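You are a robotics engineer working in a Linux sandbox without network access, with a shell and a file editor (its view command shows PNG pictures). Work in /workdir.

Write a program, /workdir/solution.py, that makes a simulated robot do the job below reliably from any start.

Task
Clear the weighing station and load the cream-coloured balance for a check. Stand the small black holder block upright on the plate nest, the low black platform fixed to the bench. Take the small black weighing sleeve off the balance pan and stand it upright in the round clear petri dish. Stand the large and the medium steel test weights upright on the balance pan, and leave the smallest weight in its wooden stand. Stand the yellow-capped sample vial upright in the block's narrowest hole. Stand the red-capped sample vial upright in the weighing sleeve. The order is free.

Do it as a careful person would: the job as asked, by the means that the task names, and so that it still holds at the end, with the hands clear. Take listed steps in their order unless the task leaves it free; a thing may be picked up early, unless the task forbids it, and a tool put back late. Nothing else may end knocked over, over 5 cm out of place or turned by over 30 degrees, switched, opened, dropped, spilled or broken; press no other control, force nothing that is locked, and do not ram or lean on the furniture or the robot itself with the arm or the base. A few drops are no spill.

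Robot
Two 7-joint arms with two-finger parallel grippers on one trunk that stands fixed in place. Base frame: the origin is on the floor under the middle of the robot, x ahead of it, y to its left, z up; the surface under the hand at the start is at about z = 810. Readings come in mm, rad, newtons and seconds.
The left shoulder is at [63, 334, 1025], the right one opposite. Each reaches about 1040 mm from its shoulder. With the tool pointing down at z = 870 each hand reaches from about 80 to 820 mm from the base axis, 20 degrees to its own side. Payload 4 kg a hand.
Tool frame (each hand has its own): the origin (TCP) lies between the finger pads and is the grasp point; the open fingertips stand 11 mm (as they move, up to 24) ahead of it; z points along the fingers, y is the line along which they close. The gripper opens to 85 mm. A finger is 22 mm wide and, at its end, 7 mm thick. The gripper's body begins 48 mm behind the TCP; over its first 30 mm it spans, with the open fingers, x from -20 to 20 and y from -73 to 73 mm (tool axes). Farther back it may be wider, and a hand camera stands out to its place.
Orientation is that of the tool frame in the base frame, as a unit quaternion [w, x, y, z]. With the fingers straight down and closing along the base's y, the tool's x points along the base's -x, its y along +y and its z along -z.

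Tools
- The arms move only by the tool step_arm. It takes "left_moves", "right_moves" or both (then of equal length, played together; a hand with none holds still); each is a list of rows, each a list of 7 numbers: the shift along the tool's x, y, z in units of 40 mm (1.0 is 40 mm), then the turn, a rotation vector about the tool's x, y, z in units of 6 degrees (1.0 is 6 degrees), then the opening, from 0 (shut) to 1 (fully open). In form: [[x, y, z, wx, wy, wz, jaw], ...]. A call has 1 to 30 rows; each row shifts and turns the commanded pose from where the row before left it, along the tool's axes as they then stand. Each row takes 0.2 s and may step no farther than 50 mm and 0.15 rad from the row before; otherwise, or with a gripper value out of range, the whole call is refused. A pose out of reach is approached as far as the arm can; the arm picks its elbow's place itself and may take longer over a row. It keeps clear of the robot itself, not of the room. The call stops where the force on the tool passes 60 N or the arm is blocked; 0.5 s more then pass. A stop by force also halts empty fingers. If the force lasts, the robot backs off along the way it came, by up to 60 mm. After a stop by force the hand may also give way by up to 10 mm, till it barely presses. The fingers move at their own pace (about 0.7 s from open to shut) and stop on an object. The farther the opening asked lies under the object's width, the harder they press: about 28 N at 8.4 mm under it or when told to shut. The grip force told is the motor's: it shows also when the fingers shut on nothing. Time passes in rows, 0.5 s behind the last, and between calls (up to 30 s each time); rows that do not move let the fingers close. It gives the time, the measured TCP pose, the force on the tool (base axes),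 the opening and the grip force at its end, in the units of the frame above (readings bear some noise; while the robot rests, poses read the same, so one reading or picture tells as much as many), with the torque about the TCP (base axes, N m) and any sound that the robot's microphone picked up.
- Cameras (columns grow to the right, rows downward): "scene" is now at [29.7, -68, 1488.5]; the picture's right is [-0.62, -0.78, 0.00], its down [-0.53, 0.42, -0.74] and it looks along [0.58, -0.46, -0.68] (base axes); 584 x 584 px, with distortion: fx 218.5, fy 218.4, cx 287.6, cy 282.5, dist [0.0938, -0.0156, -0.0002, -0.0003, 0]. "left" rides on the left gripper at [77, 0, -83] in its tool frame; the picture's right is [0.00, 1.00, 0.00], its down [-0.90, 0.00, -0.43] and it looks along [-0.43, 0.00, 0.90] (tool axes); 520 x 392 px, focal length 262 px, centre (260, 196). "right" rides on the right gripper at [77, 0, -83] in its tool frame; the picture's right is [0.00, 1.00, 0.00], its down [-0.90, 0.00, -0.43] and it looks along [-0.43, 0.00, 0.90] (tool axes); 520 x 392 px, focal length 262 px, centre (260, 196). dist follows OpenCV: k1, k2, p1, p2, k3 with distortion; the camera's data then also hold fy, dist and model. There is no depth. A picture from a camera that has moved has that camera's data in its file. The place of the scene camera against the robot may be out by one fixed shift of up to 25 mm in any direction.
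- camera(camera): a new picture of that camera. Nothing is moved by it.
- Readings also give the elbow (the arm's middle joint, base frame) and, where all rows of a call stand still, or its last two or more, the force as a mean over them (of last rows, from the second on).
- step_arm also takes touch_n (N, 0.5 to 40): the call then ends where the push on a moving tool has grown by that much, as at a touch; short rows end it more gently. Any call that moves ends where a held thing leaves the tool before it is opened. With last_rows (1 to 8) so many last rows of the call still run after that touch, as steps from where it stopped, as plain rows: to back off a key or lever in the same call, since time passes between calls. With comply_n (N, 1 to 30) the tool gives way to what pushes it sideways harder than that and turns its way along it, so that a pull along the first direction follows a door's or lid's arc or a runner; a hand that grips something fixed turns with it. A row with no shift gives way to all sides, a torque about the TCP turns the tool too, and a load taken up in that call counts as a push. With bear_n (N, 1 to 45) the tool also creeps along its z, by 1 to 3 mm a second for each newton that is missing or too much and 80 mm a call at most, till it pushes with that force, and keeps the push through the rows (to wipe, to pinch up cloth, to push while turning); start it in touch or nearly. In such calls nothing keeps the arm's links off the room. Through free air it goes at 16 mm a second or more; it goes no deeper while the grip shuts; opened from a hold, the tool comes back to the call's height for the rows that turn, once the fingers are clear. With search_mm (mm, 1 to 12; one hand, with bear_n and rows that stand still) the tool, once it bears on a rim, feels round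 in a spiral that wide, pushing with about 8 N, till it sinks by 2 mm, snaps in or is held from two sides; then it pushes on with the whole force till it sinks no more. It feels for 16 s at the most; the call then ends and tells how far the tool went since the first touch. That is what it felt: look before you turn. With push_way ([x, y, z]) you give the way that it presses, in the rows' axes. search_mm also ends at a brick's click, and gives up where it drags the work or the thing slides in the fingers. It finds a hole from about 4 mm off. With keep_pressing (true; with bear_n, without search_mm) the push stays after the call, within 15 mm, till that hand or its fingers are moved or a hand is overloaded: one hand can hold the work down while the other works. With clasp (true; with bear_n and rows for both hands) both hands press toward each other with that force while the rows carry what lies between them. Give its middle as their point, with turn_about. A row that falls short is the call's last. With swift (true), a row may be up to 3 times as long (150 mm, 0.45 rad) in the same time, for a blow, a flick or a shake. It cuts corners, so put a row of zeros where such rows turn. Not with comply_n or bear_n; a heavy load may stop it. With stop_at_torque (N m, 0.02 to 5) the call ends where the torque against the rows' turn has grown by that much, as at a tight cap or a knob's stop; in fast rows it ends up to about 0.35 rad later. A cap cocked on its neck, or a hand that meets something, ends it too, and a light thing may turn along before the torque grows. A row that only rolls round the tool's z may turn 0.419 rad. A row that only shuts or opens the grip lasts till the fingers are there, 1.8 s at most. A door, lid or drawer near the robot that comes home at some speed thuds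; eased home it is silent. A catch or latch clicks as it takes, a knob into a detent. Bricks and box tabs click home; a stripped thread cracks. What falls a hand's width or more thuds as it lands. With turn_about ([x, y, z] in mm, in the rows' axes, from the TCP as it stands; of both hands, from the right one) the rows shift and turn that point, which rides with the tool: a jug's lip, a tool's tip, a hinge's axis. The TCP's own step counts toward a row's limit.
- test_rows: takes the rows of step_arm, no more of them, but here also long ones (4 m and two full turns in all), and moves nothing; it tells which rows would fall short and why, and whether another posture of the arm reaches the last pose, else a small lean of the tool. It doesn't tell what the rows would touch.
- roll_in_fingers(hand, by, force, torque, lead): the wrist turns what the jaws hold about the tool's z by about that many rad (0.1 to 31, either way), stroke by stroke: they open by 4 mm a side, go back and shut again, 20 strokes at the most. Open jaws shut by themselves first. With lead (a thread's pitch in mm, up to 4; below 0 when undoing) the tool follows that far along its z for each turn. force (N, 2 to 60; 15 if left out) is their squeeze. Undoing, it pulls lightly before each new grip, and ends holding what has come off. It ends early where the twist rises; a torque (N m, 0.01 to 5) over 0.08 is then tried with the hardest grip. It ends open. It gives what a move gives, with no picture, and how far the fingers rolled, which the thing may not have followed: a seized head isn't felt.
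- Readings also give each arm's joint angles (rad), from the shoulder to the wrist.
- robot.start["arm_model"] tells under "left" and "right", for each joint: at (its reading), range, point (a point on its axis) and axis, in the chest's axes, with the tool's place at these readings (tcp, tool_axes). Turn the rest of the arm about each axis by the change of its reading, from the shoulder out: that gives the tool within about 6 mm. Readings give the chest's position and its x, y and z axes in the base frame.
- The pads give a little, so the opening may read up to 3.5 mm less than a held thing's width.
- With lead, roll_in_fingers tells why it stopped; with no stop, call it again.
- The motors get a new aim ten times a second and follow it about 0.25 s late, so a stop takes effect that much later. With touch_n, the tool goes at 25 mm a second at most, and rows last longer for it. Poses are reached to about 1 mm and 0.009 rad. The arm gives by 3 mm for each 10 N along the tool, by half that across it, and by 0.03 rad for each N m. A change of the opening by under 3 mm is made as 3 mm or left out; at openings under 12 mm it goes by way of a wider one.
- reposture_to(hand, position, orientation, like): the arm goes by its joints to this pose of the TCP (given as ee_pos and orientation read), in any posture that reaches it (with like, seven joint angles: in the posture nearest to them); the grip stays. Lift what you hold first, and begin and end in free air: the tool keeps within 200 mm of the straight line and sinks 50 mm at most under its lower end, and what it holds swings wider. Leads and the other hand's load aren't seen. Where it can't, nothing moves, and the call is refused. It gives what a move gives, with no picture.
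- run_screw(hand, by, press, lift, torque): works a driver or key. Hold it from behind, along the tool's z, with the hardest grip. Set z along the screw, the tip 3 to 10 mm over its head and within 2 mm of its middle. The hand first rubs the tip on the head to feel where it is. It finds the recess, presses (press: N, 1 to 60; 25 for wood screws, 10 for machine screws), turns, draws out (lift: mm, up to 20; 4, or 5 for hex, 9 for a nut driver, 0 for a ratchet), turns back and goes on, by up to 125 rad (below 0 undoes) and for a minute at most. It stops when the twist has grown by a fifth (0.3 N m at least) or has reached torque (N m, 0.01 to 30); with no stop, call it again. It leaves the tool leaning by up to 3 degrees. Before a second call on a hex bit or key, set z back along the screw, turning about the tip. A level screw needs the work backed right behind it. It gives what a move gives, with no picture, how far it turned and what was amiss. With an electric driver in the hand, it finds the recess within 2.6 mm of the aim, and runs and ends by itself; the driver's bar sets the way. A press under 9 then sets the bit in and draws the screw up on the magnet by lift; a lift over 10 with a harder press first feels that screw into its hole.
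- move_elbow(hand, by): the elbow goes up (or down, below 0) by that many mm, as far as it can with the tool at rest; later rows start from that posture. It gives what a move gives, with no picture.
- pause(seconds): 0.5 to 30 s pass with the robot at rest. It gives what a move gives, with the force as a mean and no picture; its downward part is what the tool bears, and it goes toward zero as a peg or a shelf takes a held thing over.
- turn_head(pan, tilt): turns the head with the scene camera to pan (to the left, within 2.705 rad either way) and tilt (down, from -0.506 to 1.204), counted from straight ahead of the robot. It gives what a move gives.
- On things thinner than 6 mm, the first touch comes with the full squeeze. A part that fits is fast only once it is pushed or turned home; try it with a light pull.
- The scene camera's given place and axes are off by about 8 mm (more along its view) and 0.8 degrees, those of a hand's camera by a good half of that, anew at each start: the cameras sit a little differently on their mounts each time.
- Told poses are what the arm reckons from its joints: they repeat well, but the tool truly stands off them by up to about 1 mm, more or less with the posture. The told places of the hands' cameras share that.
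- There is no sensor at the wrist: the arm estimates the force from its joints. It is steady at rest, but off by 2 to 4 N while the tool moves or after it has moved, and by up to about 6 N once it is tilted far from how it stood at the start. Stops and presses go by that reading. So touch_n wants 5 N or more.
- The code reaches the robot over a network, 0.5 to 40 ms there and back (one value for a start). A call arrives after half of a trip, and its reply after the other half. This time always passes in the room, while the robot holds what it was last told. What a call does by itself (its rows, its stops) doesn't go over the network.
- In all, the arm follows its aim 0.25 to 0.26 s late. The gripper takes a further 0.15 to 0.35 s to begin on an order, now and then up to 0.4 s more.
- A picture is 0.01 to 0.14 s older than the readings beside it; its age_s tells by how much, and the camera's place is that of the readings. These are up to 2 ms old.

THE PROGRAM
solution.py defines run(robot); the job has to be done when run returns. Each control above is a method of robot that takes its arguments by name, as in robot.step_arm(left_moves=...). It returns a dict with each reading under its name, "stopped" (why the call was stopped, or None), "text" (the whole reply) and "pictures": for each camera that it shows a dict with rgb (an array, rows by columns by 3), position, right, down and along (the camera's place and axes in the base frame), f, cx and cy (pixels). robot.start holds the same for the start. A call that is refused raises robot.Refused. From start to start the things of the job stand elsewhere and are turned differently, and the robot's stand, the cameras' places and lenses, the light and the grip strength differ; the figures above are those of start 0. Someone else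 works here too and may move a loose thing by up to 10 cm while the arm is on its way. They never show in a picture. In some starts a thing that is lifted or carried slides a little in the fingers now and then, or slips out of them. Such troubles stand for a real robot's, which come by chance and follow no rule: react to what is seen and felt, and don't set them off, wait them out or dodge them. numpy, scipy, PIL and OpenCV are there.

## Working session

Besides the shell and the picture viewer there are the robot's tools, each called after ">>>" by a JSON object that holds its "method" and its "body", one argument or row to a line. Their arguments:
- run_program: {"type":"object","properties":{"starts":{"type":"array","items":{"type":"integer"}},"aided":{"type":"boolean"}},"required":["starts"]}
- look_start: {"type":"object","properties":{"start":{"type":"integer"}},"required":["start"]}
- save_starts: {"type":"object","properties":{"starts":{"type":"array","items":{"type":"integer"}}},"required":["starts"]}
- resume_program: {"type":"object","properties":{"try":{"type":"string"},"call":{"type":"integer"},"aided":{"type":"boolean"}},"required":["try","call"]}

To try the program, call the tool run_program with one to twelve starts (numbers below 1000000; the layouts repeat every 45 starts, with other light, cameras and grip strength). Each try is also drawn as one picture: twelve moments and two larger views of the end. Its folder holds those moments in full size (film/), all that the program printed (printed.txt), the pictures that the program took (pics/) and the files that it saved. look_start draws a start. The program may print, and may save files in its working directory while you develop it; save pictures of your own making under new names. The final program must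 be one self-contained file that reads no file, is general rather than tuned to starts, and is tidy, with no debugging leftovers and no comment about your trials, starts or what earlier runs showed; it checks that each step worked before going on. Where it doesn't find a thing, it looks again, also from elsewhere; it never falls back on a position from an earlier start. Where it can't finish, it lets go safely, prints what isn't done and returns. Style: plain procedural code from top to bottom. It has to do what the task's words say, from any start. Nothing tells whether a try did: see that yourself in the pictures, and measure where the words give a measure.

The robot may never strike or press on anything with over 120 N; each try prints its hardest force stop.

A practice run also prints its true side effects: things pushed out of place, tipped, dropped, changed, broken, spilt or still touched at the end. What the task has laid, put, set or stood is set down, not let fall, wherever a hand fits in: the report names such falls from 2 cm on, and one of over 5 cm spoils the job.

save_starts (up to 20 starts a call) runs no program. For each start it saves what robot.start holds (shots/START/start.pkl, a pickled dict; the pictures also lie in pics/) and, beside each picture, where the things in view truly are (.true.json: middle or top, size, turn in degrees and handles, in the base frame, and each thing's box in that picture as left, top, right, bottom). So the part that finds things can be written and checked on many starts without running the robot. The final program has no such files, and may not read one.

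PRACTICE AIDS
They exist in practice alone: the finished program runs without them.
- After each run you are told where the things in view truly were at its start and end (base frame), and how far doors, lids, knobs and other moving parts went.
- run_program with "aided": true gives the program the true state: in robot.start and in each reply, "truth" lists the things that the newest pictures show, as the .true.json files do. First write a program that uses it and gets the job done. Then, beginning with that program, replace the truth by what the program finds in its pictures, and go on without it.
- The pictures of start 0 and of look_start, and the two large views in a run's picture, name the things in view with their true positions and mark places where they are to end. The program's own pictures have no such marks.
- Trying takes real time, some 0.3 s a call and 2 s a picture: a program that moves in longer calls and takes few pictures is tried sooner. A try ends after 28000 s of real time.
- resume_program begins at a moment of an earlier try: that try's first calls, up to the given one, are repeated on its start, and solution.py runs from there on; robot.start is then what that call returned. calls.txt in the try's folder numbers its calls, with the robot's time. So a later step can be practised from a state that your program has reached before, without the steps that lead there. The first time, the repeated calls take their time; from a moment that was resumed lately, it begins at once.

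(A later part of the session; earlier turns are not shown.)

```bash
cd /workdir && cat src/10_head.py src/20_room.py src/30_plan.py
```

```text
"""Clear the weighing station and load the balance.

Lengths are in mm and angles in degrees. A pose is (x, y, z, heading, tilt) of the TCP in the base
frame: the hand camera stands toward `heading`, and the fingers point out by `tilt` toward that
side. A sixth number, where there is one, leans the whole hand to its right.
The bench frame has its origin under the middle of the plate nest and x along the nest's long side.
A loose thing is known by the point `at` on the surface under its middle, by its `turn` and by
whether it is `lying`; the top of a lying thing points toward `turn`.
"""
import cv2
import numpy as np
from scipy.optimize import least_squares
from scipy.spatial.transform import Rotation

SIDE = {"left": 1, "right": -1}
UPPER_ARM, FOREARM, HAND_LENGTH = 420.8, 314.4, 309.5
OPEN = 85.2
HIGH = 1200.0

BENCH_Z, DISH_Z, NEST_Z, BALANCE_Z, PAN_Z = 810.0, 814.0, 839.0, 856.0, 868.0
PAN = np.array([295.5, 463.0])
NARROW_HOLE = np.array([-12.4, 13.3])

# The station's equipment in the bench frame: x from, x to, y from, y to, bottom, top.
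FIXTURES = np.array([
    [-160, 700, -700, 582, 0, BENCH_Z],  # bench
    [-57, -19, 436, 470, 0, 821],  # shaker: four feet, rail, body, rack, vials
    [111, 149, 436, 470, 0, 821],
    [-57, -19, 525, 562, 0, 821],
    [111, 149, 525, 562, 0, 821],
    [-39, 131, 451, 461, 0, 821],
    [-39, 131, 459, 542, 0, 905],
    [-27, 101, 449, 537, 898, 930],
    [-21, 95, 455, 531, 898, 951],
    [195, 226, 392, 534, 0, 860],  # balance: front bar, base, pan, tower, display, lugs
    [224, 366, 395, 531, 0, BALANCE_Z],
    [255.5, 335.5, 431, 495, 0, PAN_Z],
    [362, 530, 392, 535, 0, 1040],
    [385, 530, 388, 538, 0, 1105],
    [378, 402, 372, 555, 0, 872],
    [-64, 64, -43, 43, 0, NEST_Z],  # nest and its corner tabs
    [-70, -55, -47, -33, 0, 845],
    [-70, -55, 33, 47, 0, 845],
    [55, 70, -47, -33, 0, 845],
    [55, 70, 33, 47, 0, 845],
    [-27, 7, 81, 153, 0, 935],  # clamp, its jaws and vial, and the vial's cap on the bench
    [-20, 0, 96, 138, 0, 960],
    [-18, -2, 109, 125, 0, 986],
    [-69, -54, 270, 285, 0, 820],
    [425, 540, -75, 25, 0, 1090],  # plate hotel
    [225, 700, 660, 810, 0, 970],  # barrier posts and belt
    [-620, -268, -132, 68, 0, 900],  # control box
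    [-51, 80, -288, -199, 0, 826],  # well plate and tube rack
    [-213, -85, -278, -188, 0, 862],
], float)

# The clamp's hoses, the shaker's two leads and the balance's cord: a radius and points along them.
CABLES = [
    (7, [(-18, 155, 850), (-16, 190, 852), (0, 215, 853), (25, 232, 853), (80, 252, 832), (95, 272, 820), (105, 283, 815)]),
    (7, [(-18, 155, 830), (-17, 190, 830), (-4, 210, 824), (20, 230, 816), (42, 251, 813), (85, 275, 813)]),
    (5, [(104, 283, 815), (100, 300, 821), (99, 335, 822), (107, 360, 829), (117, 380, 840), (141, 420, 871), (149, 440, 879),
         (150, 455, 880), (143, 464, 879), (131, 466, 878)]),
    (3.5, [(96, 340, 820), (103, 380, 825), (110, 400, 830), (130, 440, 853), (140, 457, 863), (140, 474, 868), (131, 476, 868)]),
    (10, [(445, 369, 815), (475, 374, 945), (505, 380, 1075)]),
]

# Radius and height of each loose thing, its width in the fingers, and how far over its foot they
# end: as a rule, and where room is short.
SHAPES = {
    "dish": dict(radius=44.0, height=14.0),
    "block": dict(radius=33.0, height=53.0, width=51.0, grips=(25.0, 36.0)),
    "red vial": dict(radius=7.5, height=46.0, width=15.0, grips=(26.0, 17.0)),
    "yellow vial": dict(radius=7.5, height=46.0, width=15.0, grips=(31.0, 17.0)),
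    "large weight": dict(radius=11.0, height=39.0, width=22.0, grips=(8.0, 15.0)),
    "medium weight": dict(radius=9.0, height=30.0, width=18.0, grips=(6.0, 12.0)),
    "sleeve": dict(radius=12.5, height=22.0, width=19.5, grips=(7.0, 12.0)),
}
BLOCK_HALF = np.array([23.0, 25.5])
NARROW, BROAD = 1, 2  # the sides that the block can lie on

# What each thing is to stand in, how far its floor lies over its foot, and how deep it is.
HOLDERS = {"sleeve": ("dish", 4.0, 0.0), "red vial": ("sleeve", 3.0, 17.0), "yellow vial": ("block", 25.0, 28.0)}

state = {}


def wrap(angle, period=360.0):
    return (angle + period / 2) % period - period / 2


def unit(vectors):
    return vectors / np.maximum(np.linalg.norm(vectors, axis=-1, keepdims=True), 1e-9)


def apart(first, second):
    """Level distance between points."""
    return np.linalg.norm(np.asarray(first)[..., :2] - np.asarray(second)[..., :2], axis=-1)


def turned(points, angle):
    """Points (x, y, ...) turned about the vertical."""
    points = np.array(points, float)
    c, s = np.cos(np.radians(angle)), np.sin(np.radians(angle))
    points[..., :2] = points[..., :2] @ np.array([[c, s], [-s, c]])
    return points


def from_bench(points):
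    points = turned(points, state["bench"][2])
    points[..., :2] += state["bench"][:2]
    return points


def to_bench(points):
    points = np.array(points, float)
    points[..., :2] -= state["bench"][:2]
    return turned(points, -state["bench"][2])


# ---------------------------------------------------------------- the arm and the room around it

def axes_of(heading, tilt, lean=0.0):
    """The tool's axes as columns."""
    heading, tilt, lean = (np.radians(angle)[..., None] for angle in np.broadcast_arrays(heading, tilt, lean))
    ahead = np.cos(heading) * [1, 0, 0] + np.sin(heading) * [0, 1, 0]
    up = np.cos(lean) * [0, 0, 1] + np.sin(lean) * np.cross(ahead, [0, 0, 1])
    x, z = np.cos(tilt) * ahead + np.sin(tilt) * up, np.sin(tilt) * ahead - np.cos(tilt) * up
    return np.stack([x, np.cross(z, x), z], -1)


def axes_at(poses):
    return axes_of(*np.moveaxis(poses[..., 3:], -1, 0))


def shoulder(hand):
    return np.array([60.0, 330.0 * SIDE[hand], 1025.0])


def bearing(hand, points):
    offset = np.asarray(points)[..., :2] - shoulder(hand)[:2]
    return np.degrees(np.arctan2(offset[..., 1], offset[..., 0]))


def unwound(hand, poses):
    """The same poses with the heading that the wrist reaches without passing its stop."""
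    poses = np.array(poses, float)
    poses[..., 3] = bearing(hand, poses) + wrap(poses[..., 3] - bearing(hand, poses))
    return poses


def angle_about(axis, start, end):
    return np.arctan2((np.cross(start, end) * axis).sum(-1), (start * end).sum(-1))


def posture(hand, poses):
    """Elbow, wrist and joint angles of the arm that holds these poses with its elbow up."""
    axes = axes_at(poses)
    tool = axes[..., 2]
    wrist = poses[..., :3] - HAND_LENGTH * tool
    line = wrist - shoulder(hand)
    span = np.clip(np.linalg.norm(line, axis=-1, keepdims=True), 120, UPPER_ARM + FOREARM - 0.1)
    line = unit(line)
    up = unit([0, 0, 1] - line * line[..., 2:])
    along = (UPPER_ARM ** 2 - FOREARM ** 2 + span ** 2) / (2 * span)
    upper = along * line + np.sqrt(UPPER_ARM ** 2 - along ** 2) * up
    elbow = shoulder(hand) + upper
    fore, hinge = unit(wrist - elbow), np.cross(up, line)
    bend = unit(np.cross(fore, tool))
    side = SIDE[hand]
    joints = np.stack([-side * np.radians(bearing(hand, wrist)),
                       angle_about(hinge, np.array([0, 0, 1.0]), unit(upper)),
                       np.zeros(line.shape[:-1]),
                       angle_about(hinge, unit(upper), fore),
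                       side * angle_about(fore, hinge, bend),
                       angle_about(bend, fore, tool),
                       side * angle_about(tool, bend, -axes[..., 1])], -1)
    return elbow, wrist, joints


def strain(hand, poses):
    """0 for an easy posture, 1 at the end of what the arm can do."""
    elbow, wrist, joints = posture(hand, poses)
    span, line = np.linalg.norm(wrist - shoulder(hand), axis=-1), unit(wrist - shoulder(hand))
    hand_angle, forearm_angle = (np.arccos(np.clip((unit(part) * line).sum(-1), -1, 1)) for part in (poses[..., :3] - wrist, wrist - elbow))
    least_bend = hand_angle - forearm_angle  # wherever the elbow swings; at 0 the wrist may flip over
    roll, bend, spin = np.abs(np.moveaxis(joints[..., 4:], -1, 0))
    spin = np.where(roll < 2, spin, np.radians(abs(poses[..., 3] - bearing(hand, poses))) + 1.5)
    return np.max([0 * span, (span - 640) / 94.5, (380 - span) / 95, (260 - apart(poses, shoulder(hand))) / 90,
                   (0.3 - joints[..., 1]) / 0.25,
                   (0.5 - least_bend) / 0.55, (bend - 1.7) / 0.25, (roll - 1.2) / 2.1, (spin - 1.6) / 1.1,
                   abs(poses[..., 3] - bearing(hand, poses)) / 40 - 3,
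                   (-SIDE[hand] * bearing(hand, wrist) - 55) / 30,
                   (SIDE[hand] * bearing(hand, wrist) - 100) / 30], axis=0)


def fingertip(gap):
    return np.sqrt(57.4 ** 2 - (gap / 2 - 5.6) ** 2) - 32.9


def hand_balls(gap):
    """Balls (x, y, z, radius) in the tool frame that cover the hand."""
    y, tip = gap / 2, fingertip(gap)
    pivot = np.array([0, y + 25.5, tip - 51, 8])
    knuckle = np.array([0, 55 + gap / 12, -63 - gap / 3.6, 9])
    quarter = np.array([[7.5, y + 3.3, tip - 3.5, 3.5], [7, y + 4, tip - 13, 4.2], [6, y + 5.5, tip - 26, 5.5],
                        [6, y + 9, tip - 40, 8], [12, y / 2 + 9, tip / 2 - 62, 9], [0, 20, -76, 22],
                        pivot, knuckle, (pivot + knuckle) / 2])
    half = np.vstack([quarter, quarter[:5] * [-1, 1, 1, 1], [[62, 22, -158, 28], [-36, 10, -103, 22]]])
    middle = [[83, 0, -97, 26], [50, 0, -100, 24], [0, 0, -103, 42], [0, 0, -140, 40], [0, 0, -180, 40],
              [0, 0, -220, 44], [0, 0, -262, 50], [0, 0, -HAND_LENGTH, 58]]
    return np.vstack([half, half * [1, -1, 1, 1], middle])


def girth(name, thing):
    """How high the axis of a lying thing is over the surface, and its width in the fingers."""
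    if name == "block":
        return (BLOCK_HALF[0], 2 * BLOCK_HALF[1]) if thing["lying"] == BROAD else (BLOCK_HALF[1], 2 * BLOCK_HALF[0])
    return SHAPES[name]["radius"], SHAPES[name]["width"]


def corners_of(name, thing):
    """Points around both ends of a loose thing."""
    radius, height = SHAPES[name]["radius"], SHAPES[name]["height"]
    points = np.array([turned([radius, 0, z], angle) for z in (0, height) for angle in range(0, 360, 45)])
    if name == "block":
        points[:, :2] = np.clip(1.1 * points[:, :2], -BLOCK_HALF, BLOCK_HALF)
    if thing["lying"]:
        points = turned(points, 90 * (thing["lying"] != BROAD))[:, ::-1] + [-height / 2, 0, girth(name, thing)[0]]
    return thing["at"] + turned(points, thing["turn"])


def fixed_solids():
    """Rows of (x, y, half x, half y, bottom, top, ring, rounding) in the bench frame."""
    rows = [[(x0 + x1) / 2, (y0 + y1) / 2, (x1 - x0) / 2, (y1 - y0) / 2, bottom, top, 0, 0]
            for x0, x1, y0, y1, bottom, top in FIXTURES]
    for radius, points in CABLES:
        for start, end in zip(points, points[1:]):
            count = 1 + int(apart(start, end) / (1.7 * radius))
            rise = abs(end[2] - start[2]) / count / 2 + radius
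            rows += [[x, y, 0, 0, z - rise, z + rise, 0, radius] for x, y, z in np.linspace(start, end, 2 * count + 1)[1::2]]
    return np.array(rows)


FIXED_SOLIDS = fixed_solids()


def loose_solids(skip=None):
    rows = []
    for name, thing in state["things"].items():
        if name != skip:
            radius, height = SHAPES[name]["radius"], SHAPES[name]["height"]
            if thing["lying"]:
                radius, height = np.hypot(girth(name, thing)[0], height / 2), 2 * girth(name, thing)[0]
            ring, rounding = (radius - 1, 1.0) if name == "dish" else (0.0, radius)
            rows.append([*to_bench(thing["at"])[:2], 0, 0, 0, thing["at"][2] + height, ring, rounding])
    return np.reshape(rows, (-1, 8))


def distance_to(solids, points, far=100.0):
    """How far the points are from the nearest solid, up to `far`."""
    points = to_bench(points).astype(np.float32)
    least = np.full(points.shape[:-1], far, np.float32)
    x, y, z = (points[..., i].copy() for i in range(3))
    low, high = points.reshape(-1, 3).min(0) - far, points.reshape(-1, 3).max(0) + far
    half = solids[:, 2:4] + solids[:, 6:].sum(1, keepdims=True)
    near = (solids[:, :2] + half > low[:2]).all(1) & (solids[:, :2] - half < high[:2]).all(1) & (solids[:, 5] > low[2])
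    for cx, cy, hx, hy, bottom, top, ring, rounding in solids[near].tolist():
        aside = np.sqrt(np.maximum(abs(x - cx) - hx, 0) ** 2 + np.maximum(abs(y - cy) - hy, 0) ** 2)
        aside = np.maximum(abs(aside - ring) - rounding, 0)
        least = np.minimum(least, np.sqrt(aside ** 2 + np.maximum(np.maximum(z - top, bottom - z), 0) ** 2))
    return least


def clearance(hand, poses, gap, skip=None, load=None):
    """Least free distance around the hand, the arm and the `load`, a set of points in the tool frame."""
    solids, balls = np.vstack([FIXED_SOLIDS, loose_solids(skip)]), hand_balls(gap)
    if load is not None:
        balls = np.vstack([balls, np.column_stack([load, np.zeros(len(load))])])
    centres = poses[:, None, :3] + balls[:, :3] @ axes_at(poses).swapaxes(1, 2)
    column = np.where(centres[..., 2] < 1150, apart(centres, shoulder(hand)) - 70, np.inf)
    least = (np.minimum(distance_to(solids, centres), column) - balls[:, 3]).min(1)
    elbow, wrist, _ = posture(hand, poses)
    forearm = elbow[:, None] + np.linspace(0, 0.85, 6)[:, None] * (wrist - elbow)[:, None]
    room = distance_to(solids, forearm).min(1) - 53
    return np.minimum(least, np.maximum(0.4 * room, room - 12))  # the elbow may swing a little


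def surface_under(points):
    """The points moved onto the surface below them; their z is nan where no loose thing can rest."""
    points = np.column_stack([points[:, :2], np.full(len(points), BENCH_Z)])
    x, y = to_bench(points).T[:2]
    for x0, x1, y0, y1, bottom, top in FIXTURES:
        points[(x > x0 + 2) & (x < x1 - 2) & (y > y0 + 2) & (y < y1 - 2) & (points[:, 2] < top) & (bottom == 0), 2] = top
    points[~np.isin(points[:, 2], [BENCH_Z, NEST_Z, BALANCE_Z, PAN_Z]), 2] = np.nan
    if "dish" in state["things"]:
        points[apart(points, state["things"]["dish"]["at"]) < 38, 2] = DISH_Z
    return points


def shifted(pose, up=0.0, back=0.0):
    pose = np.array(pose, float)
    pose[..., 2] += up
    pose[..., 0] -= back * np.cos(np.radians(pose[..., 3]))
    pose[..., 1] -= back * np.sin(np.radians(pose[..., 3]))
    return pose


# ---------------------------------------------------------------- choosing grips and paths

TILTS = (-30, -22, -10, 0, 10, 22, 30, 38, 46, 54, 62, 68, 74)
SWIVELS = np.arange(-150, 151, 10.0)
FINGER_LENGTH, FINGER_HALF, CORNER = 24.0, 11.0, 4.5
SLANT_RISE = 14.0


def poses_holding(hand, point, headings, tilt, hold):
    """Poses that bring `hold`, a point in the tool frame, to the given point; without headings, from all sides in reach."""
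    if headings is None:
        headings = bearing(hand, point) + SWIVELS / (5 if apart(point, shoulder(hand)) > 980 else 1)
    at = point - axes_of(headings, tilt) @ hold
    return unwound(hand, np.column_stack([at, headings, np.full(len(at), tilt)]))


def standing_grips(name, thing, cramped):
    """Ways to hold a standing thing; where room is short, also off its middle or at another height."""
    usual, other = SHAPES[name]["grips"]
    ways = [(None, SHAPES[name]["width"])]
    if name == "block":
        ways = [(thing["turn"] + np.array([0, 180]), 2 * BLOCK_HALF[1]), (thing["turn"] + np.array([90, 270]), 2 * BLOCK_HALF[0])]
    grips = []
    for tilt in TILTS:
        s, c = np.sin(np.radians(tilt)), np.cos(np.radians(tilt))
        middle = FINGER_LENGTH / 2 * s
        by_corner = np.sign(tilt) * (FINGER_LENGTH * abs(s) + FINGER_HALF * c - CORNER)
        variants = [(middle, usual, 0.0)]
        for height, extra in ((usual, 0.0), ((usual + other) / 2, 0.3), (other, 0.5)) if cramped else ():
            if name == "block":
                variants += [(middle + aside, height, extra + abs(aside) / 15) for aside in (-12, 0, 12) if aside or extra]
                continue
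            variants += [(middle, height, extra)] if extra else []
            if tilt and height + 2 * FINGER_HALF * abs(s) - CORNER * abs(s) / c < 0.66 * SHAPES[name]["height"]:
                variants += [(by_corner, height, extra + 1.6), ((middle + by_corner) / 2, height, extra + 0.6)]
        for ahead, height, extra in variants:
            hold = axes_of(0, tilt).T @ [ahead, 0, -height - FINGER_LENGTH * c - FINGER_HALF * abs(s)]
            cost = min(((tilt - 34) / 35) ** 2 if "vial" in name else ((tilt - 25) / 45) ** 2, 2) + extra
            risk = 0 if "vial" not in name else np.inf if extra else 6 * (tilt < 10)
            grips += [dict(headings=headings, width=width, gap=width + (9 if cramped else 14), tilt=tilt, hold=hold, slant=0,
                           place_tilt=tilt, place_hold=hold, lying=False, cost=cost, risk=risk) for headings, width in ways]
    return grips


def lying_grip(name, thing, turn, width, tilt, ahead, cost, quarter=0):
    """A hold with the fingertips `ahead` of a lying thing's middle; it is set down a quarter turn on, or as it lay."""
    radius, height, axes = girth(name, thing)[0], SHAPES[name]["height"], axes_of(0, tilt)
    tool = np.array([ahead, 0, max(2.5 + FINGER_HALF * abs(axes[2, 0]), radius - 8)]) - FINGER_LENGTH * axes[:, 2]
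    hold, foot = -axes.T @ tool, axes.T @ ([-quarter * height / 2, 0, radius] - tool)
    return dict(headings=np.array([thing["turn"] + turn]), width=width, gap=width + 9, tilt=tilt, hold=hold, slant=0, turn=turn,
                place_tilt=tilt + 90 * quarter, place_hold=foot if quarter else hold, lying=not quarter, cost=cost, risk=np.inf)


def lying_grips(name, thing, cramped):
    """Ways to hold a lying thing: from its top's side to stand it up, else by any part to lay it where there is room."""
    height, width = SHAPES[name]["height"], girth(name, thing)[1]
    upright, flat = [], []
    for way in (1, -1):
        for lean in (22, 30, 38, 46, 54, 62, 70):
            along = FINGER_HALF * np.cos(np.radians(lean)) - 0.28 * height
            upright.append(lying_grip(name, thing, 90 - 90 * way, width, -way * lean, way * along, 0, way))
        for tilt in (-46, -30, -15, 0, 10, 20, 30, 38, 46, 54, 62, 70):
            for share in (0, -0.3, 0.3, -0.55, 0.4):
                flat.append(lying_grip(name, thing, 90 - 90 * way, width, tilt, way * share * height, 5 + 3 * abs(share)))
            for aside in (0, -7, 7):
                flat.append(lying_grip(name, thing, 90 * way, height, tilt, aside, 6 + abs(aside) / 7))
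    askew = [dict(grip, headings=grip["headings"] + [-25, -13, 13, 25], gap=grip["gap"] + 9, cost=grip["cost"] + 2) for grip in flat]
    return upright + flat + askew if cramped else upright


def best_poses(hand, name, groups, gap, slants):
    """From each group of poses around the thing, the one with most ease and room, and its cost."""
    poses, back = np.vstack(groups), np.repeat(slants, [len(group) for group in groups])
    rise = np.where(back, SLANT_RISE, 35)
    hard = np.maximum(strain(hand, poses), strain(hand, shifted(poses, rise, back)))
    costs, within = np.where(hard < 1, 2.5 * hard ** 3 + 30 * np.maximum(hard - 0.9, 0), np.inf), np.flatnonzero(hard < 1)
    for share, weight in ((0, 0), (0.17, 4), (0.55, 0), (1, 2)):
        if len(within):
            room = clearance(hand, shifted(poses[within], share * rise[within], share * back[within]), gap, name)
            costs[within] += weight * (np.clip(1 - room / 8, 0, 1) + np.clip(1 - room / 16, 0, 1) ** 2)
            costs[within] += np.where(room < -1, np.inf, 3 * np.maximum(1.5 - room, 0))
            within = within[room >= -1]
    costs += 0.1 * ((poses[:, 3] - bearing(hand, poses)) / 60) ** 2
    for failed in state["failed"]:
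        if failed["hand"] == hand:
            costs += 2 * ((apart(poses, failed["pose"]) < 40) & (abs(poses[:, 3:] - failed["pose"][3:]).max(1) < 15))
    best, first = [], 0
    for group in groups:
        i = first + costs[first:first + len(group)].argmin()
        best.append((poses[i], costs[i]))
        first += len(group)
    return best


def picks(name, thing, cramped=False):
    """The grips that can be had on a thing, the cheapest first; where room is short, the hand may come in aslant."""
    grips, found = (lying_grips if thing["lying"] else standing_grips)(name, thing, cramped), []
    if cramped:
        slant = SHAPES[name]["radius"] + 28
        grips += [dict(grip, slant=slant * np.sign(grip["tilt"]), cost=grip["cost"] + 1.5) for grip in grips if abs(grip["tilt"]) >= 20]
    for gap in {grip["gap"] for grip in grips}:
        alike = [grip for grip in grips if grip["gap"] == gap]
        for hand in SIDE:
            groups = [poses_holding(hand, thing["at"], grip["headings"], grip["tilt"], grip["hold"]) for grip in alike]
            for grip, (pose, cost) in zip(alike, best_poses(hand, name, groups, gap, [grip["slant"] for grip in alike])):
                if np.isfinite(cost):
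                    found.append(dict(grip, hand=hand, pick=pose, cost=grip["cost"] + cost))
    return sorted(found, key=lambda grip: grip["cost"])


def finishing(grips):
    """The grips with which the thing can go to its end place; the risk of missing that adds to their cost."""
    return [dict(grip, cost=grip["cost"] + grip["risk"], final=True) for grip in grips if np.isfinite(grip["risk"])]


def laying_headings(hand, target, grip):
    """Headings that lay a thing down with its top toward the arm, so that it can be stood up next."""
    return bearing(hand, target) + SWIVELS[abs(wrap(SWIVELS - grip["turn"])) > 115]


def best_place(name, grips, targets):
    """The cheapest plan that sets the thing down on one of the targets with one of the grips."""
    best = dict(cost=np.inf)
    for hand in SIDE:
        own = [grip for grip in grips if grip["hand"] == hand]
        for target in targets if own else []:
            groups = [poses_holding(hand, target, laying_headings(hand, target, grip) if grip["lying"] else None,
                                    grip["place_tilt"], grip["place_hold"]) for grip in own]
            for grip, (pose, cost) in zip(own, best_poses(hand, name, groups, max(grip["gap"] for grip in own), [0] * len(own))):
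                if grip["cost"] + cost < best["cost"]:
                    best = dict(grip, cost=grip["cost"] + cost, place=pose, target=target)
    return best


def seat(name):
    """Where the thing's foot belongs in its holder, as the holder stands now."""
    holder, floor, _ = HOLDERS[name]
    stand = state["things"][holder]
    return stand["at"] + turned(np.r_[NARROW_HOLE * (holder == "block"), floor], stand["turn"])


def in_place(name):
    things = state["things"]
    if name not in things or things[name]["lying"]:
        return False
    at = things[name]["at"]
    if name in HOLDERS:
        return in_place(HOLDERS[name][0]) and apart(at, seat(name)) < (31 if name == "sleeve" else 5) and abs(at[2] - seat(name)[2]) < 5
    if name == "block":
        return at[2] == NEST_Z and (abs(to_bench(at)[:2]) < [32, 16]).all()
    return name == "dish" or at[2] == PAN_Z and (abs(to_bench(at)[:2] - PAN) < [30, 22]).all()


def targets(name):
    """Free places where the thing is to end."""
    if name in HOLDERS and not in_place(HOLDERS[name][0]):
        return [from_bench([0, 0, NEST_Z + 25])]
    if "vial" in name:
        return [seat(name)]
    if name == "sleeve":
        spots = seat(name) + [[0, 0, 0]]
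    elif name == "block":
        spots = from_bench([[0, 0, NEST_Z]])
    else:
        crowded = any(thing["at"][2] == PAN_Z for other, thing in state["things"].items() if other != name)
        spots = from_bench([[*(PAN + (x, y)), PAN_Z] for x in ((-19, 19) if crowded else (17,)) for y in (-10, 10)])
    return list(spots[distance_to(loose_solids(name), spots) > SHAPES[name]["radius"] + 4])


def free_spots(name, near):
    """Places on the bench where the thing can stand well clear of everything, the nearest first."""
    x, y = np.meshgrid(np.arange(-100, 400, 50.0), np.arange(-130, 550, 50.0))
    spots = surface_under(from_bench(np.column_stack([x.ravel(), y.ravel()])))
    spots = spots[(spots[:, 2] == BENCH_Z) & (apart(spots, near) > 30)]
    spots = spots[distance_to(np.vstack([FIXED_SOLIDS[1:], loose_solids(name)]), spots) > SHAPES[name]["radius"] + 45]
    return spots[apart(spots, near).argsort()]


def plan_carry(name):
    """The best way to bring a thing to its place: in one go, or first to a spot on the bench."""
    thing, goals = state["things"][name], targets(name)
    ready = name not in HOLDERS or in_place(HOLDERS[name][0])
    for cramped in (False, True):
        grips = picks(name, thing, cramped)
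        best = best_place(name, finishing(grips)[:150], goals if ready else [])
        if best["cost"] < 3.5:
            return best
    few = [grip for hand in SIDE for grip in [grip for grip in grips if grip["hand"] == hand][:12]]
    for spot in free_spots(name, thing["at"]) if few and goals else []:
        detour = 2.5 + apart(spot, thing["at"]) / 300
        if grips[0]["cost"] + detour > best["cost"]:
            break
        first = best_place(name, few, [spot])
        if first["cost"] + detour < best["cost"]:
            there = dict(at=spot, turn=thing["turn"] + first["place"][3] - first["pick"][3], lying=first["lying"] and thing["lying"])
            again = picks(name, there)
            second = best_place(name, again, [spot]) if there["lying"] else best_place(name, finishing(again), goals)
            if first["cost"] + detour + second["cost"] < best["cost"]:
                best = dict(first, cost=first["cost"] + detour + second["cost"], final=False)
    return best


def next_carry():
    """The thing to move next and its plan: first what lies or is hard to reach, then what is easiest."""
    things, choices = state["things"], []
    for name in [name for name in things if not in_place(name) and state["tries"][name] < 9]:
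        urgent = things[name]["lying"] or min(apart(things[name]["at"], shoulder(hand)) for hand in SIDE) > 990
        waits = name in HOLDERS and not in_place(HOLDERS[name][0])
        waits |= "weight" in name and "sleeve" in things and things["sleeve"]["at"][2] == PAN_Z
        if urgent or not waits:
            plan = plan_carry(name)
            if np.isfinite(plan["cost"]):
                choices.append((plan["cost"] - 20 * urgent + 2 * state["tries"][name], name, plan))
    return min(choices, key=lambda choice: choice[0])[1:] if choices else (None, None)


def between(start, end, step, turn):
    change = np.abs(end - start)
    count = int(np.ceil(max(np.linalg.norm(change[:3]) / step, (change[3] + change[4]) / turn, 1)))
    return np.linspace(start, end, count + 1)[1:]


def route(hand, start, goal, gap, load=None):
    """Corner poses of a low, free path that rises, crosses over the loose things and comes down."""
    ends = np.array([start, goal])
    hang = FINGER_LENGTH if load is None else -(axes_at(ends) @ load.T)[:, 2].min()
    floor = BENCH_Z + SHAPES["block"]["height"] + 14 + hang
    rng, options = np.random.default_rng(0), []
    for height in np.arange(floor, HIGH + 30, 20):
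        options.append([np.r_[end[:2], max(end[2], height), end[3:]] for end in ends])
    for i in range(600):
        first, last = (np.r_[end[:2], max(end[2], rng.uniform(floor - 25, floor + 120)), end[3:]] for end in ends)
        via = first + (last - first) * rng.uniform(0.1, 0.9) + rng.normal(0, [130, 130, 0, 25, 12 * (load is None)])
        via[2] = rng.uniform(floor, HIGH + 20)
        options.append([shifted(first, back=i % 2 * rng.uniform(-30, 50)), via, shifted(last, back=i % 2 * rng.uniform(-30, 50))])

    def length(corners):
        steps = np.diff([start, *corners, goal], axis=0) * [1, 1, 1 if load is None else 3, 1, 1]
        return np.linalg.norm(steps, axis=1).sum() + 80 * len(corners)

    at_ends, options = clearance(hand, ends, gap, load=load), sorted(options, key=length)
    for limit, margin in ((0.8, 22), (0.97, 14), (1.05, 8)):
        for corners in options:
            path = np.array([start, *corners, goal])
            poses = np.vstack([between(a, b, 15, 6) for a, b in zip(path, path[1:])])
            away = apart(poses[:, None], ends) + abs(poses[:, None, 3:] - ends[:, 3:]).sum(-1)
            if (strain(hand, poses) > np.maximum(limit, (strain(hand, ends) + 0.08 - away / 1500).max(1))).any():
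                continue
            needed = np.minimum(margin, (np.minimum(0.8 * at_ends, 8) - 0.3 + 0.12 * away).min(1))
            if (clearance(hand, poses, gap, load=load) >= needed).all():
                return [pose for pose, before in zip(path[1:], path) if np.abs(pose - before).max() > 0.01]
    return None
```

```bash
cd /workdir && cat src/40_move.py src/50_look.py src/60_see.py
```

```text
# ---------------------------------------------------------------- moving

def tool_frame(hand):
    w, x, y, z = state["reading"][hand + "_orientation"]
    return np.array(state["reading"][hand + "_ee_pos"]), Rotation.from_quat([x, y, z, w]).as_matrix()


def pose_now(hand):
    at, axes = tool_frame(hand)
    heading = np.degrees(np.arctan2(axes[0, 1], -axes[1, 1]))
    heading = state["heading"][hand] + wrap(heading - state["heading"][hand])
    return np.r_[at, heading, np.degrees(np.arctan2(axes[2, 0], -axes[2, 2]))]


def finger_gap(hand):
    return state["reading"][hand + "_finger_gap"]


def load_of(hand):
    """Points around what the hand holds, in the tool frame, or None."""
    return state["held"]["load"] if state["held"] and state["held"]["hand"] == hand else None


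def play(hand, rows, **options):
    for first in range(0, len(rows), 30):
        chunk = [[float(value) for value in (*row, state["gap"][hand] / OPEN)] for row in rows[first:first + 30]]
        state["reading"] = state["robot"].step_arm(**{hand + "_moves": chunk}, **options)
        if state["reading"]["stopped"]:
            return False
    return True


def steer(hand, poses, **options):
    """Take the tool through these poses, each in as few rows as it can."""
    (at, axes), rows = tool_frame(hand), []
    for pose in poses:
        shift, turn = pose[:3] - at, Rotation.from_matrix(axes.T @ axes_at(pose)).as_rotvec()
        count = 1 + int(max(np.linalg.norm(shift) / 48, np.linalg.norm(turn) / 0.14))
        for _ in range(count):
            rows.append(np.r_[shift @ axes / 40, np.degrees(turn) / 6] / count)
            axes = axes @ Rotation.from_rotvec(turn / count).as_matrix()
        at = pose[:3]
    return play(hand, rows, **options)


def move(hand, pose, step=36.0, rest=0, **options):
    """Go straight to the pose; True if the hand got there."""
    went = steer(hand, [*between(pose_now(hand), pose, step, 7.0)] + [pose] * rest, **options)
    state["heading"][hand] = pose[3] if went else pose_now(hand)[3]
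    return went and np.abs(pose_now(hand) - pose).max() < 7


def move_exactly(hand, pose):
    went = move(hand, pose, step=15, rest=2)
    for _ in range(3):
        if went and apart(pose_now(hand), pose) > 0.35:
            went = move(hand, pose, rest=2)
    return went


def set_fingers(hand, gap):
    if gap != state["gap"][hand]:
        state["gap"][hand] = gap
        play(hand, [np.zeros(6)] * 4)


def still_held(hand):
    """Whether the fingers, once they have had time to shut further, are still kept apart by the load."""
    if state["reading"]["stopped"]:
        play(hand, [np.zeros(6)] * 4)
    return finger_gap(hand) > 5


def wound_up(hand):
    joints = np.array(state["reading"][hand + "_joint angles"])
    plain = posture(hand, pose_now(hand))[2]
    return abs(joints - plain)[[0, 2]].max() > 1.2 or plain[5] > 0.5 and abs(joints - plain)[[4, 6]].max() > 1.6


def straighten_arm(hand):
    """Bring an arm that stands high above the room back to its plain elbow-up posture."""
    pose = pose_now(hand)
    x, y, z, w = Rotation.from_matrix(axes_at(pose)).as_quat()
    try:
        state["reading"] = state["robot"].reposture_to(hand=hand, position=pose[:3].tolist(), orientation=[w, x, y, z],
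                                                       like=posture(hand, pose)[2].tolist())
    except state["robot"].Refused:
        pass


def raise_elbow(hand):
    sunk = posture(hand, pose_now(hand))[0][2] - state["reading"][hand + "_elbow"][2]
    if sunk > 30:
        try:
            state["reading"] = state["robot"].move_elbow(hand=hand, by=float(sunk))
        except state["robot"].Refused:
            pass


def follow(hand, goal):
    corners = route(hand, pose_now(hand), goal, finger_gap(hand), load_of(hand))
    for pose in corners or []:
        if not move(hand, pose):
            return False
        raise_elbow(hand)
    return corners is not None


def high_pose(hand, direction, radius=500.0, tilt=10.0):
    return np.r_[shoulder(hand)[:2] + turned([radius, 0], direction), HIGH, direction, tilt]


def swing(hand, goal):
    """Go round the shoulder, above everything in the room."""
    start = bearing(hand, pose_now(hand))
    arc = bearing(hand, goal) - start
    for share in np.linspace(0, 1, 2 + int(abs(arc) / 50))[1:-1]:
        move(hand, high_pose(hand, start + share * arc), step=45)
    return move(hand, goal, step=45)


def rise_high(hand):
    for _ in range(4):
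        pose = pose_now(hand)
        if pose[2] > HIGH - 15 or follow(hand, high_pose(hand, bearing(hand, pose))):
            return True
        move(hand, shifted(pose_now(hand), up=40), step=10)
    return False


def park(hand):
    if not state["parked"][hand] and rise_high(hand):
        swing(hand, high_pose(hand, 75.0 * SIDE[hand]))
        if wound_up(hand):
            straighten_arm(hand)
        state["parked"][hand] = True


def travel(hand, goal):
    """Take a hand to a pose by a free path, with the other arm out of the way."""
    park("left" if hand == "right" else "right")
    if state["parked"][hand]:
        state["parked"][hand] = False
        swing(hand, high_pose(hand, bearing(hand, goal)))
    loaded = load_of(hand) is not None
    if (loaded or not wound_up(hand)) and follow(hand, goal):
        return True
    if loaded and not still_held(hand) or not rise_high(hand):
        return False
    straighten_arm(hand)
    return follow(hand, goal)


# ---------------------------------------------------------------- taking pictures

PITCH = np.radians(25.5)
MOUNT_AT = np.array([77.0, 0.0, -83.5])
MOUNT_AXES = np.array([[0, 1, 0], [-np.cos(PITCH), 0, -np.sin(PITCH)], [-np.sin(PITCH), 0, np.cos(PITCH)]]).T


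def view_of(hand, picture):
    """A hand camera's picture, with the place of the resting tool when it was taken."""
    at, axes = tool_frame(hand)
    view = dict(hand=hand, rgb=np.asarray(picture["rgb"]), f=picture["f"], centre=np.array([picture["cx"], picture["cy"]]),
                at=at, axes=axes, gap=finger_gap(hand), load=load_of(hand))
    if view["gap"] > OPEN - 0.6 and len(state["finger views"][hand]) < 20:
        state["finger views"][hand].append(view)
    return view


def look(hand):
    state["reading"] = state["robot"].pause(seconds=0.5)
    return view_of(hand, state["robot"].camera(camera=hand)["pictures"][hand])


def hidden(eyes, points):
    """Whether tall equipment stands between the eyes and the points."""
    start = to_bench(points)
    ray = to_bench(eyes) - start
    ray = np.where(abs(ray) < 1e-6, 1e-6, ray)
    blocked = np.zeros(ray.shape[:-1], bool)
    for x0, x1, y0, y1, bottom, top in FIXTURES[(FIXTURES[:, 5] > 855) & (FIXTURES[:, 2] < 600)]:
        low, high = ([x0 + 2, y0 + 2, bottom] - start) / ray, ([x1 - 2, y1 - 2, top - 3] - start) / ray
        blocked |= np.maximum(np.minimum(low, high).max(-1), 0) < np.minimum(np.maximum(low, high).min(-1), 1)
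    return blocked


def viewpoint(point, distance, earlier, side):
    """A hand and a pose from which the camera sees the point well: not as the `earlier` views did, or low from one side."""
    best = (np.inf, None, None)
    for hand in SIDE:
        swivel, tilt, far = (a.ravel() for a in np.meshgrid(np.arange(-105, 106, 15.0), np.arange(-15, 76, 7.5), [1, 1.25, 1.6]))
        heading = bearing(hand, point) + swivel
        axes = axes_of(heading, tilt)
        eyes = point - distance * far[:, None] * (axes @ MOUNT_AXES @ unit(np.array([0, -0.1, 1])))
        poses = unwound(hand, np.column_stack([eyes - axes @ MOUNT_AT, heading, tilt]))
        hard = strain(hand, poses)
        cost = (hard / 0.7) ** 2 + ((tilt - 22) / 35) ** 2 + (swivel / 100) ** 2 + 2 * (far - 1)
        cost += 0.8 * state["parked"][hand] + 100 * (hard > 0.85) + 100 * (poses[:, 2] < 905)
        cost += 100 * (clearance(hand, poses, OPEN) < 25)
        for offset in ([0, 0, 0], [7, 7, 0], [7, -7, 0], [-7, 7, 0], [-7, -7, 0]):
            cost += 3 * hidden(eyes, point + offset)
        for view in earlier:
            cost += 3 * (np.linalg.norm(unit(eyes - point) - unit(camera_of(view)[0] - point), axis=1) < 0.35)
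        if side is not None:
            cost += 10 * np.linalg.norm(unit(eyes - point) - turned([0.7, 0, 0.7], side), axis=1)
        if cost.min() < best[0]:
            best = (cost.min(), hand, poses[cost.argmin()])
    return best[1:] if best[0] < 100 else (None, None)


def look_at(point, distance, count=1, earlier=(), side=None):
    """Up to `count` views of a point, each from another side."""
    views = []
    for _ in range(count):
        hand, pose = viewpoint(np.asarray(point, float), distance, [*earlier, *views], side)
        if hand and travel(hand, pose):
            set_fingers(hand, OPEN)
            views.append(look(hand))
    return views


# ---------------------------------------------------------------- the cameras

# The fingers' edges are rounded, which makes the camera seem to sit off its place by this much.
EDGE_OFFSET = np.array([-0.2, 0.0, 1.0, 0.28, 0.0, 0.0])


def mounted(shift):
    """Place and axes of a hand camera in the tool frame, for a small error of its mount."""
    return MOUNT_AT + MOUNT_AXES @ shift[:3], MOUNT_AXES @ Rotation.from_rotvec(np.radians(shift[3:])).as_matrix()


def camera_of(view):
    at, axes = mounted(state["mount"][view["hand"]])
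    return view["at"] + view["axes"] @ at, view["axes"] @ axes


def pixels(view, eye, axes, points):
    seen = (points - eye) @ axes
    return view["centre"] + view["f"] * seen[..., :2] / np.maximum(seen[..., 2:], 1)


def sample(image, uv):
    uv = np.asarray(uv, np.float32)
    return cv2.remap(image, uv[..., 0], uv[..., 1], cv2.INTER_LINEAR)


def finger_edges():
    """Points on the edges of the open fingers, the edges' directions and the sign of their contrast."""
    y, tip, rows = OPEN / 2, 9.5, []
    edges = [((11, y + 1.3, tip - 6), (11, y + 1.3, tip - 35), 16, 1),
             ((11, y + 6.46, tip - 8), (11, y + 6.46, tip - 35), 16, -1),
             ((11, y + 2.3, tip - 3), (11, y + 5.5, tip - 3), 5, 0),
             ((11, y + 2.3, tip - 37), (11, y + 5.5, tip - 37), 5, 1),
             ((-11, y, tip - 6), (-11, y, tip - 33), 12, -1),
             ((6, y, tip), (-6, y, tip), 6, -1)]
    for side in (-1, 1):
        for start, end, count, sign in edges:
            points = np.linspace(start, end, count) * [1, side, 1]
            rows += [[*point, *unit(points[-1] - points[0]), sign * side] for point in points]
    rows = np.array(rows)
    return rows[:, :3], rows[:, 3:6], rows[:, 6]


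def calibrate(hand):
    """Find how the camera sits on its mount from the open fingers in its pictures."""
    views = state["finger views"][hand]
    grey = cv2.GaussianBlur(np.mean([view["rgb"].mean(2) for view in views], 0).astype(np.float32), (0, 0), 0.7)
    points, tangents, signs = finger_edges()

    def seen(shift, offset=0.0):
        return pixels(views[0], *mounted(shift), points + offset)

    def normals(shift):
        return unit(seen(shift, tangents) - seen(shift))[:, ::-1] * [1, -1]

    shift = np.zeros(6)
    grid = np.mgrid[-11:12, -11:12, -16:17:1.5].reshape(3, -1).T
    uv, soft = seen(shift, -(grid @ MOUNT_AXES.T)[:, None]), cv2.GaussianBlur(np.log(grey + 10), (0, 0), 1.2)
    slope = sample(soft, uv + normals(shift)) - sample(soft, uv - normals(shift))
    shift[:3] = grid[np.tanh(slope * signs / 0.08).sum(1).argmax()]
    for reach in (3, 2, 1.5):
        offsets, normal = np.arange(-reach, reach + 0.01, 0.1), normals(shift)
        uv = seen(shift)[:, None] + normal[:, None] * offsets[:, None]
        rise = sample(grey, uv + 0.7 * normal[:, None]) - sample(grey, uv - 0.7 * normal[:, None])
        rise = cv2.GaussianBlur(np.where(signs[:, None] == 0, abs(rise), rise * signs[:, None]), (0, 0), 3, sigmaY=0.01)
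        peak = rise.argmax(1)
        found = uv[np.arange(len(uv)), peak]
        weight = np.clip(rise.max(1) / 20, 0, 1) * (peak > 0) * (peak < len(offsets) - 1)
        shift = least_squares(lambda s: np.r_[weight * ((seen(s) - found) * normal).sum(1), 0.3 * s[3:]],
                              shift, loss="cauchy", f_scale=0.3).x
    state["mount"][hand] = shift + EDGE_OFFSET


def open_area(view):
    """1 where the picture shows the room, 0 where it shows the fingers or what they hold."""
    if "open" not in view:
        eye, axes = mounted(state["mount"][view["hand"]])
        y, tip = view["gap"] / 2, fingertip(view["gap"])
        parts = [((-11.5, 11.5), (y - 0.5, y + 7.5), (tip - 0.5, tip - 40)),
                 ((-12, 12), (y + 5, y + 13), (tip - 20, tip - 40)),
                 ((-15, 15), (y - 2, y + 20), (tip - 38, tip - 60)),
                 ((-15, 15), (y + 10, y + 33), (tip - 46, tip - 70)),
                 ((-20, 20), (0, 40), (-42, -75))]
        bodies = [np.array(np.meshgrid(*part)).reshape(3, -1).T * [1, side, 1] for part in parts for side in (-1, 1)]
        if view["load"] is not None:
            bodies.append(view["load"] + 0.15 * (view["load"] - view["load"].mean(0)))
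        area = np.ones(view["rgb"].shape[:2], np.float32)
        for body in bodies:
            cv2.fillConvexPoly(area, cv2.convexHull(np.round(pixels(view, eye, axes, body)).astype(np.int32)), 0)
        area[:2], area[-2:], area[:, :2], area[:, -2:] = 0, 0, 0, 0
        view["open"] = area
    return view["open"]


def layers_of(view):
    """Brightness, redness and yellowness as logarithms, so that light and colour cast matter little; and plain brightness."""
    if "layers" not in view:
        red, green, blue = np.moveaxis(np.log(view["rgb"].astype(np.float32) + 25), 2, 0)
        grey = view["rgb"].mean(2, dtype=np.float32)
        view["layers"] = np.dstack([np.log(grey + 10), red - 1.3 * green + 0.3 * blue, 1.5 * green - blue - 0.5 * red, grey / 300])
    return view["layers"]
```

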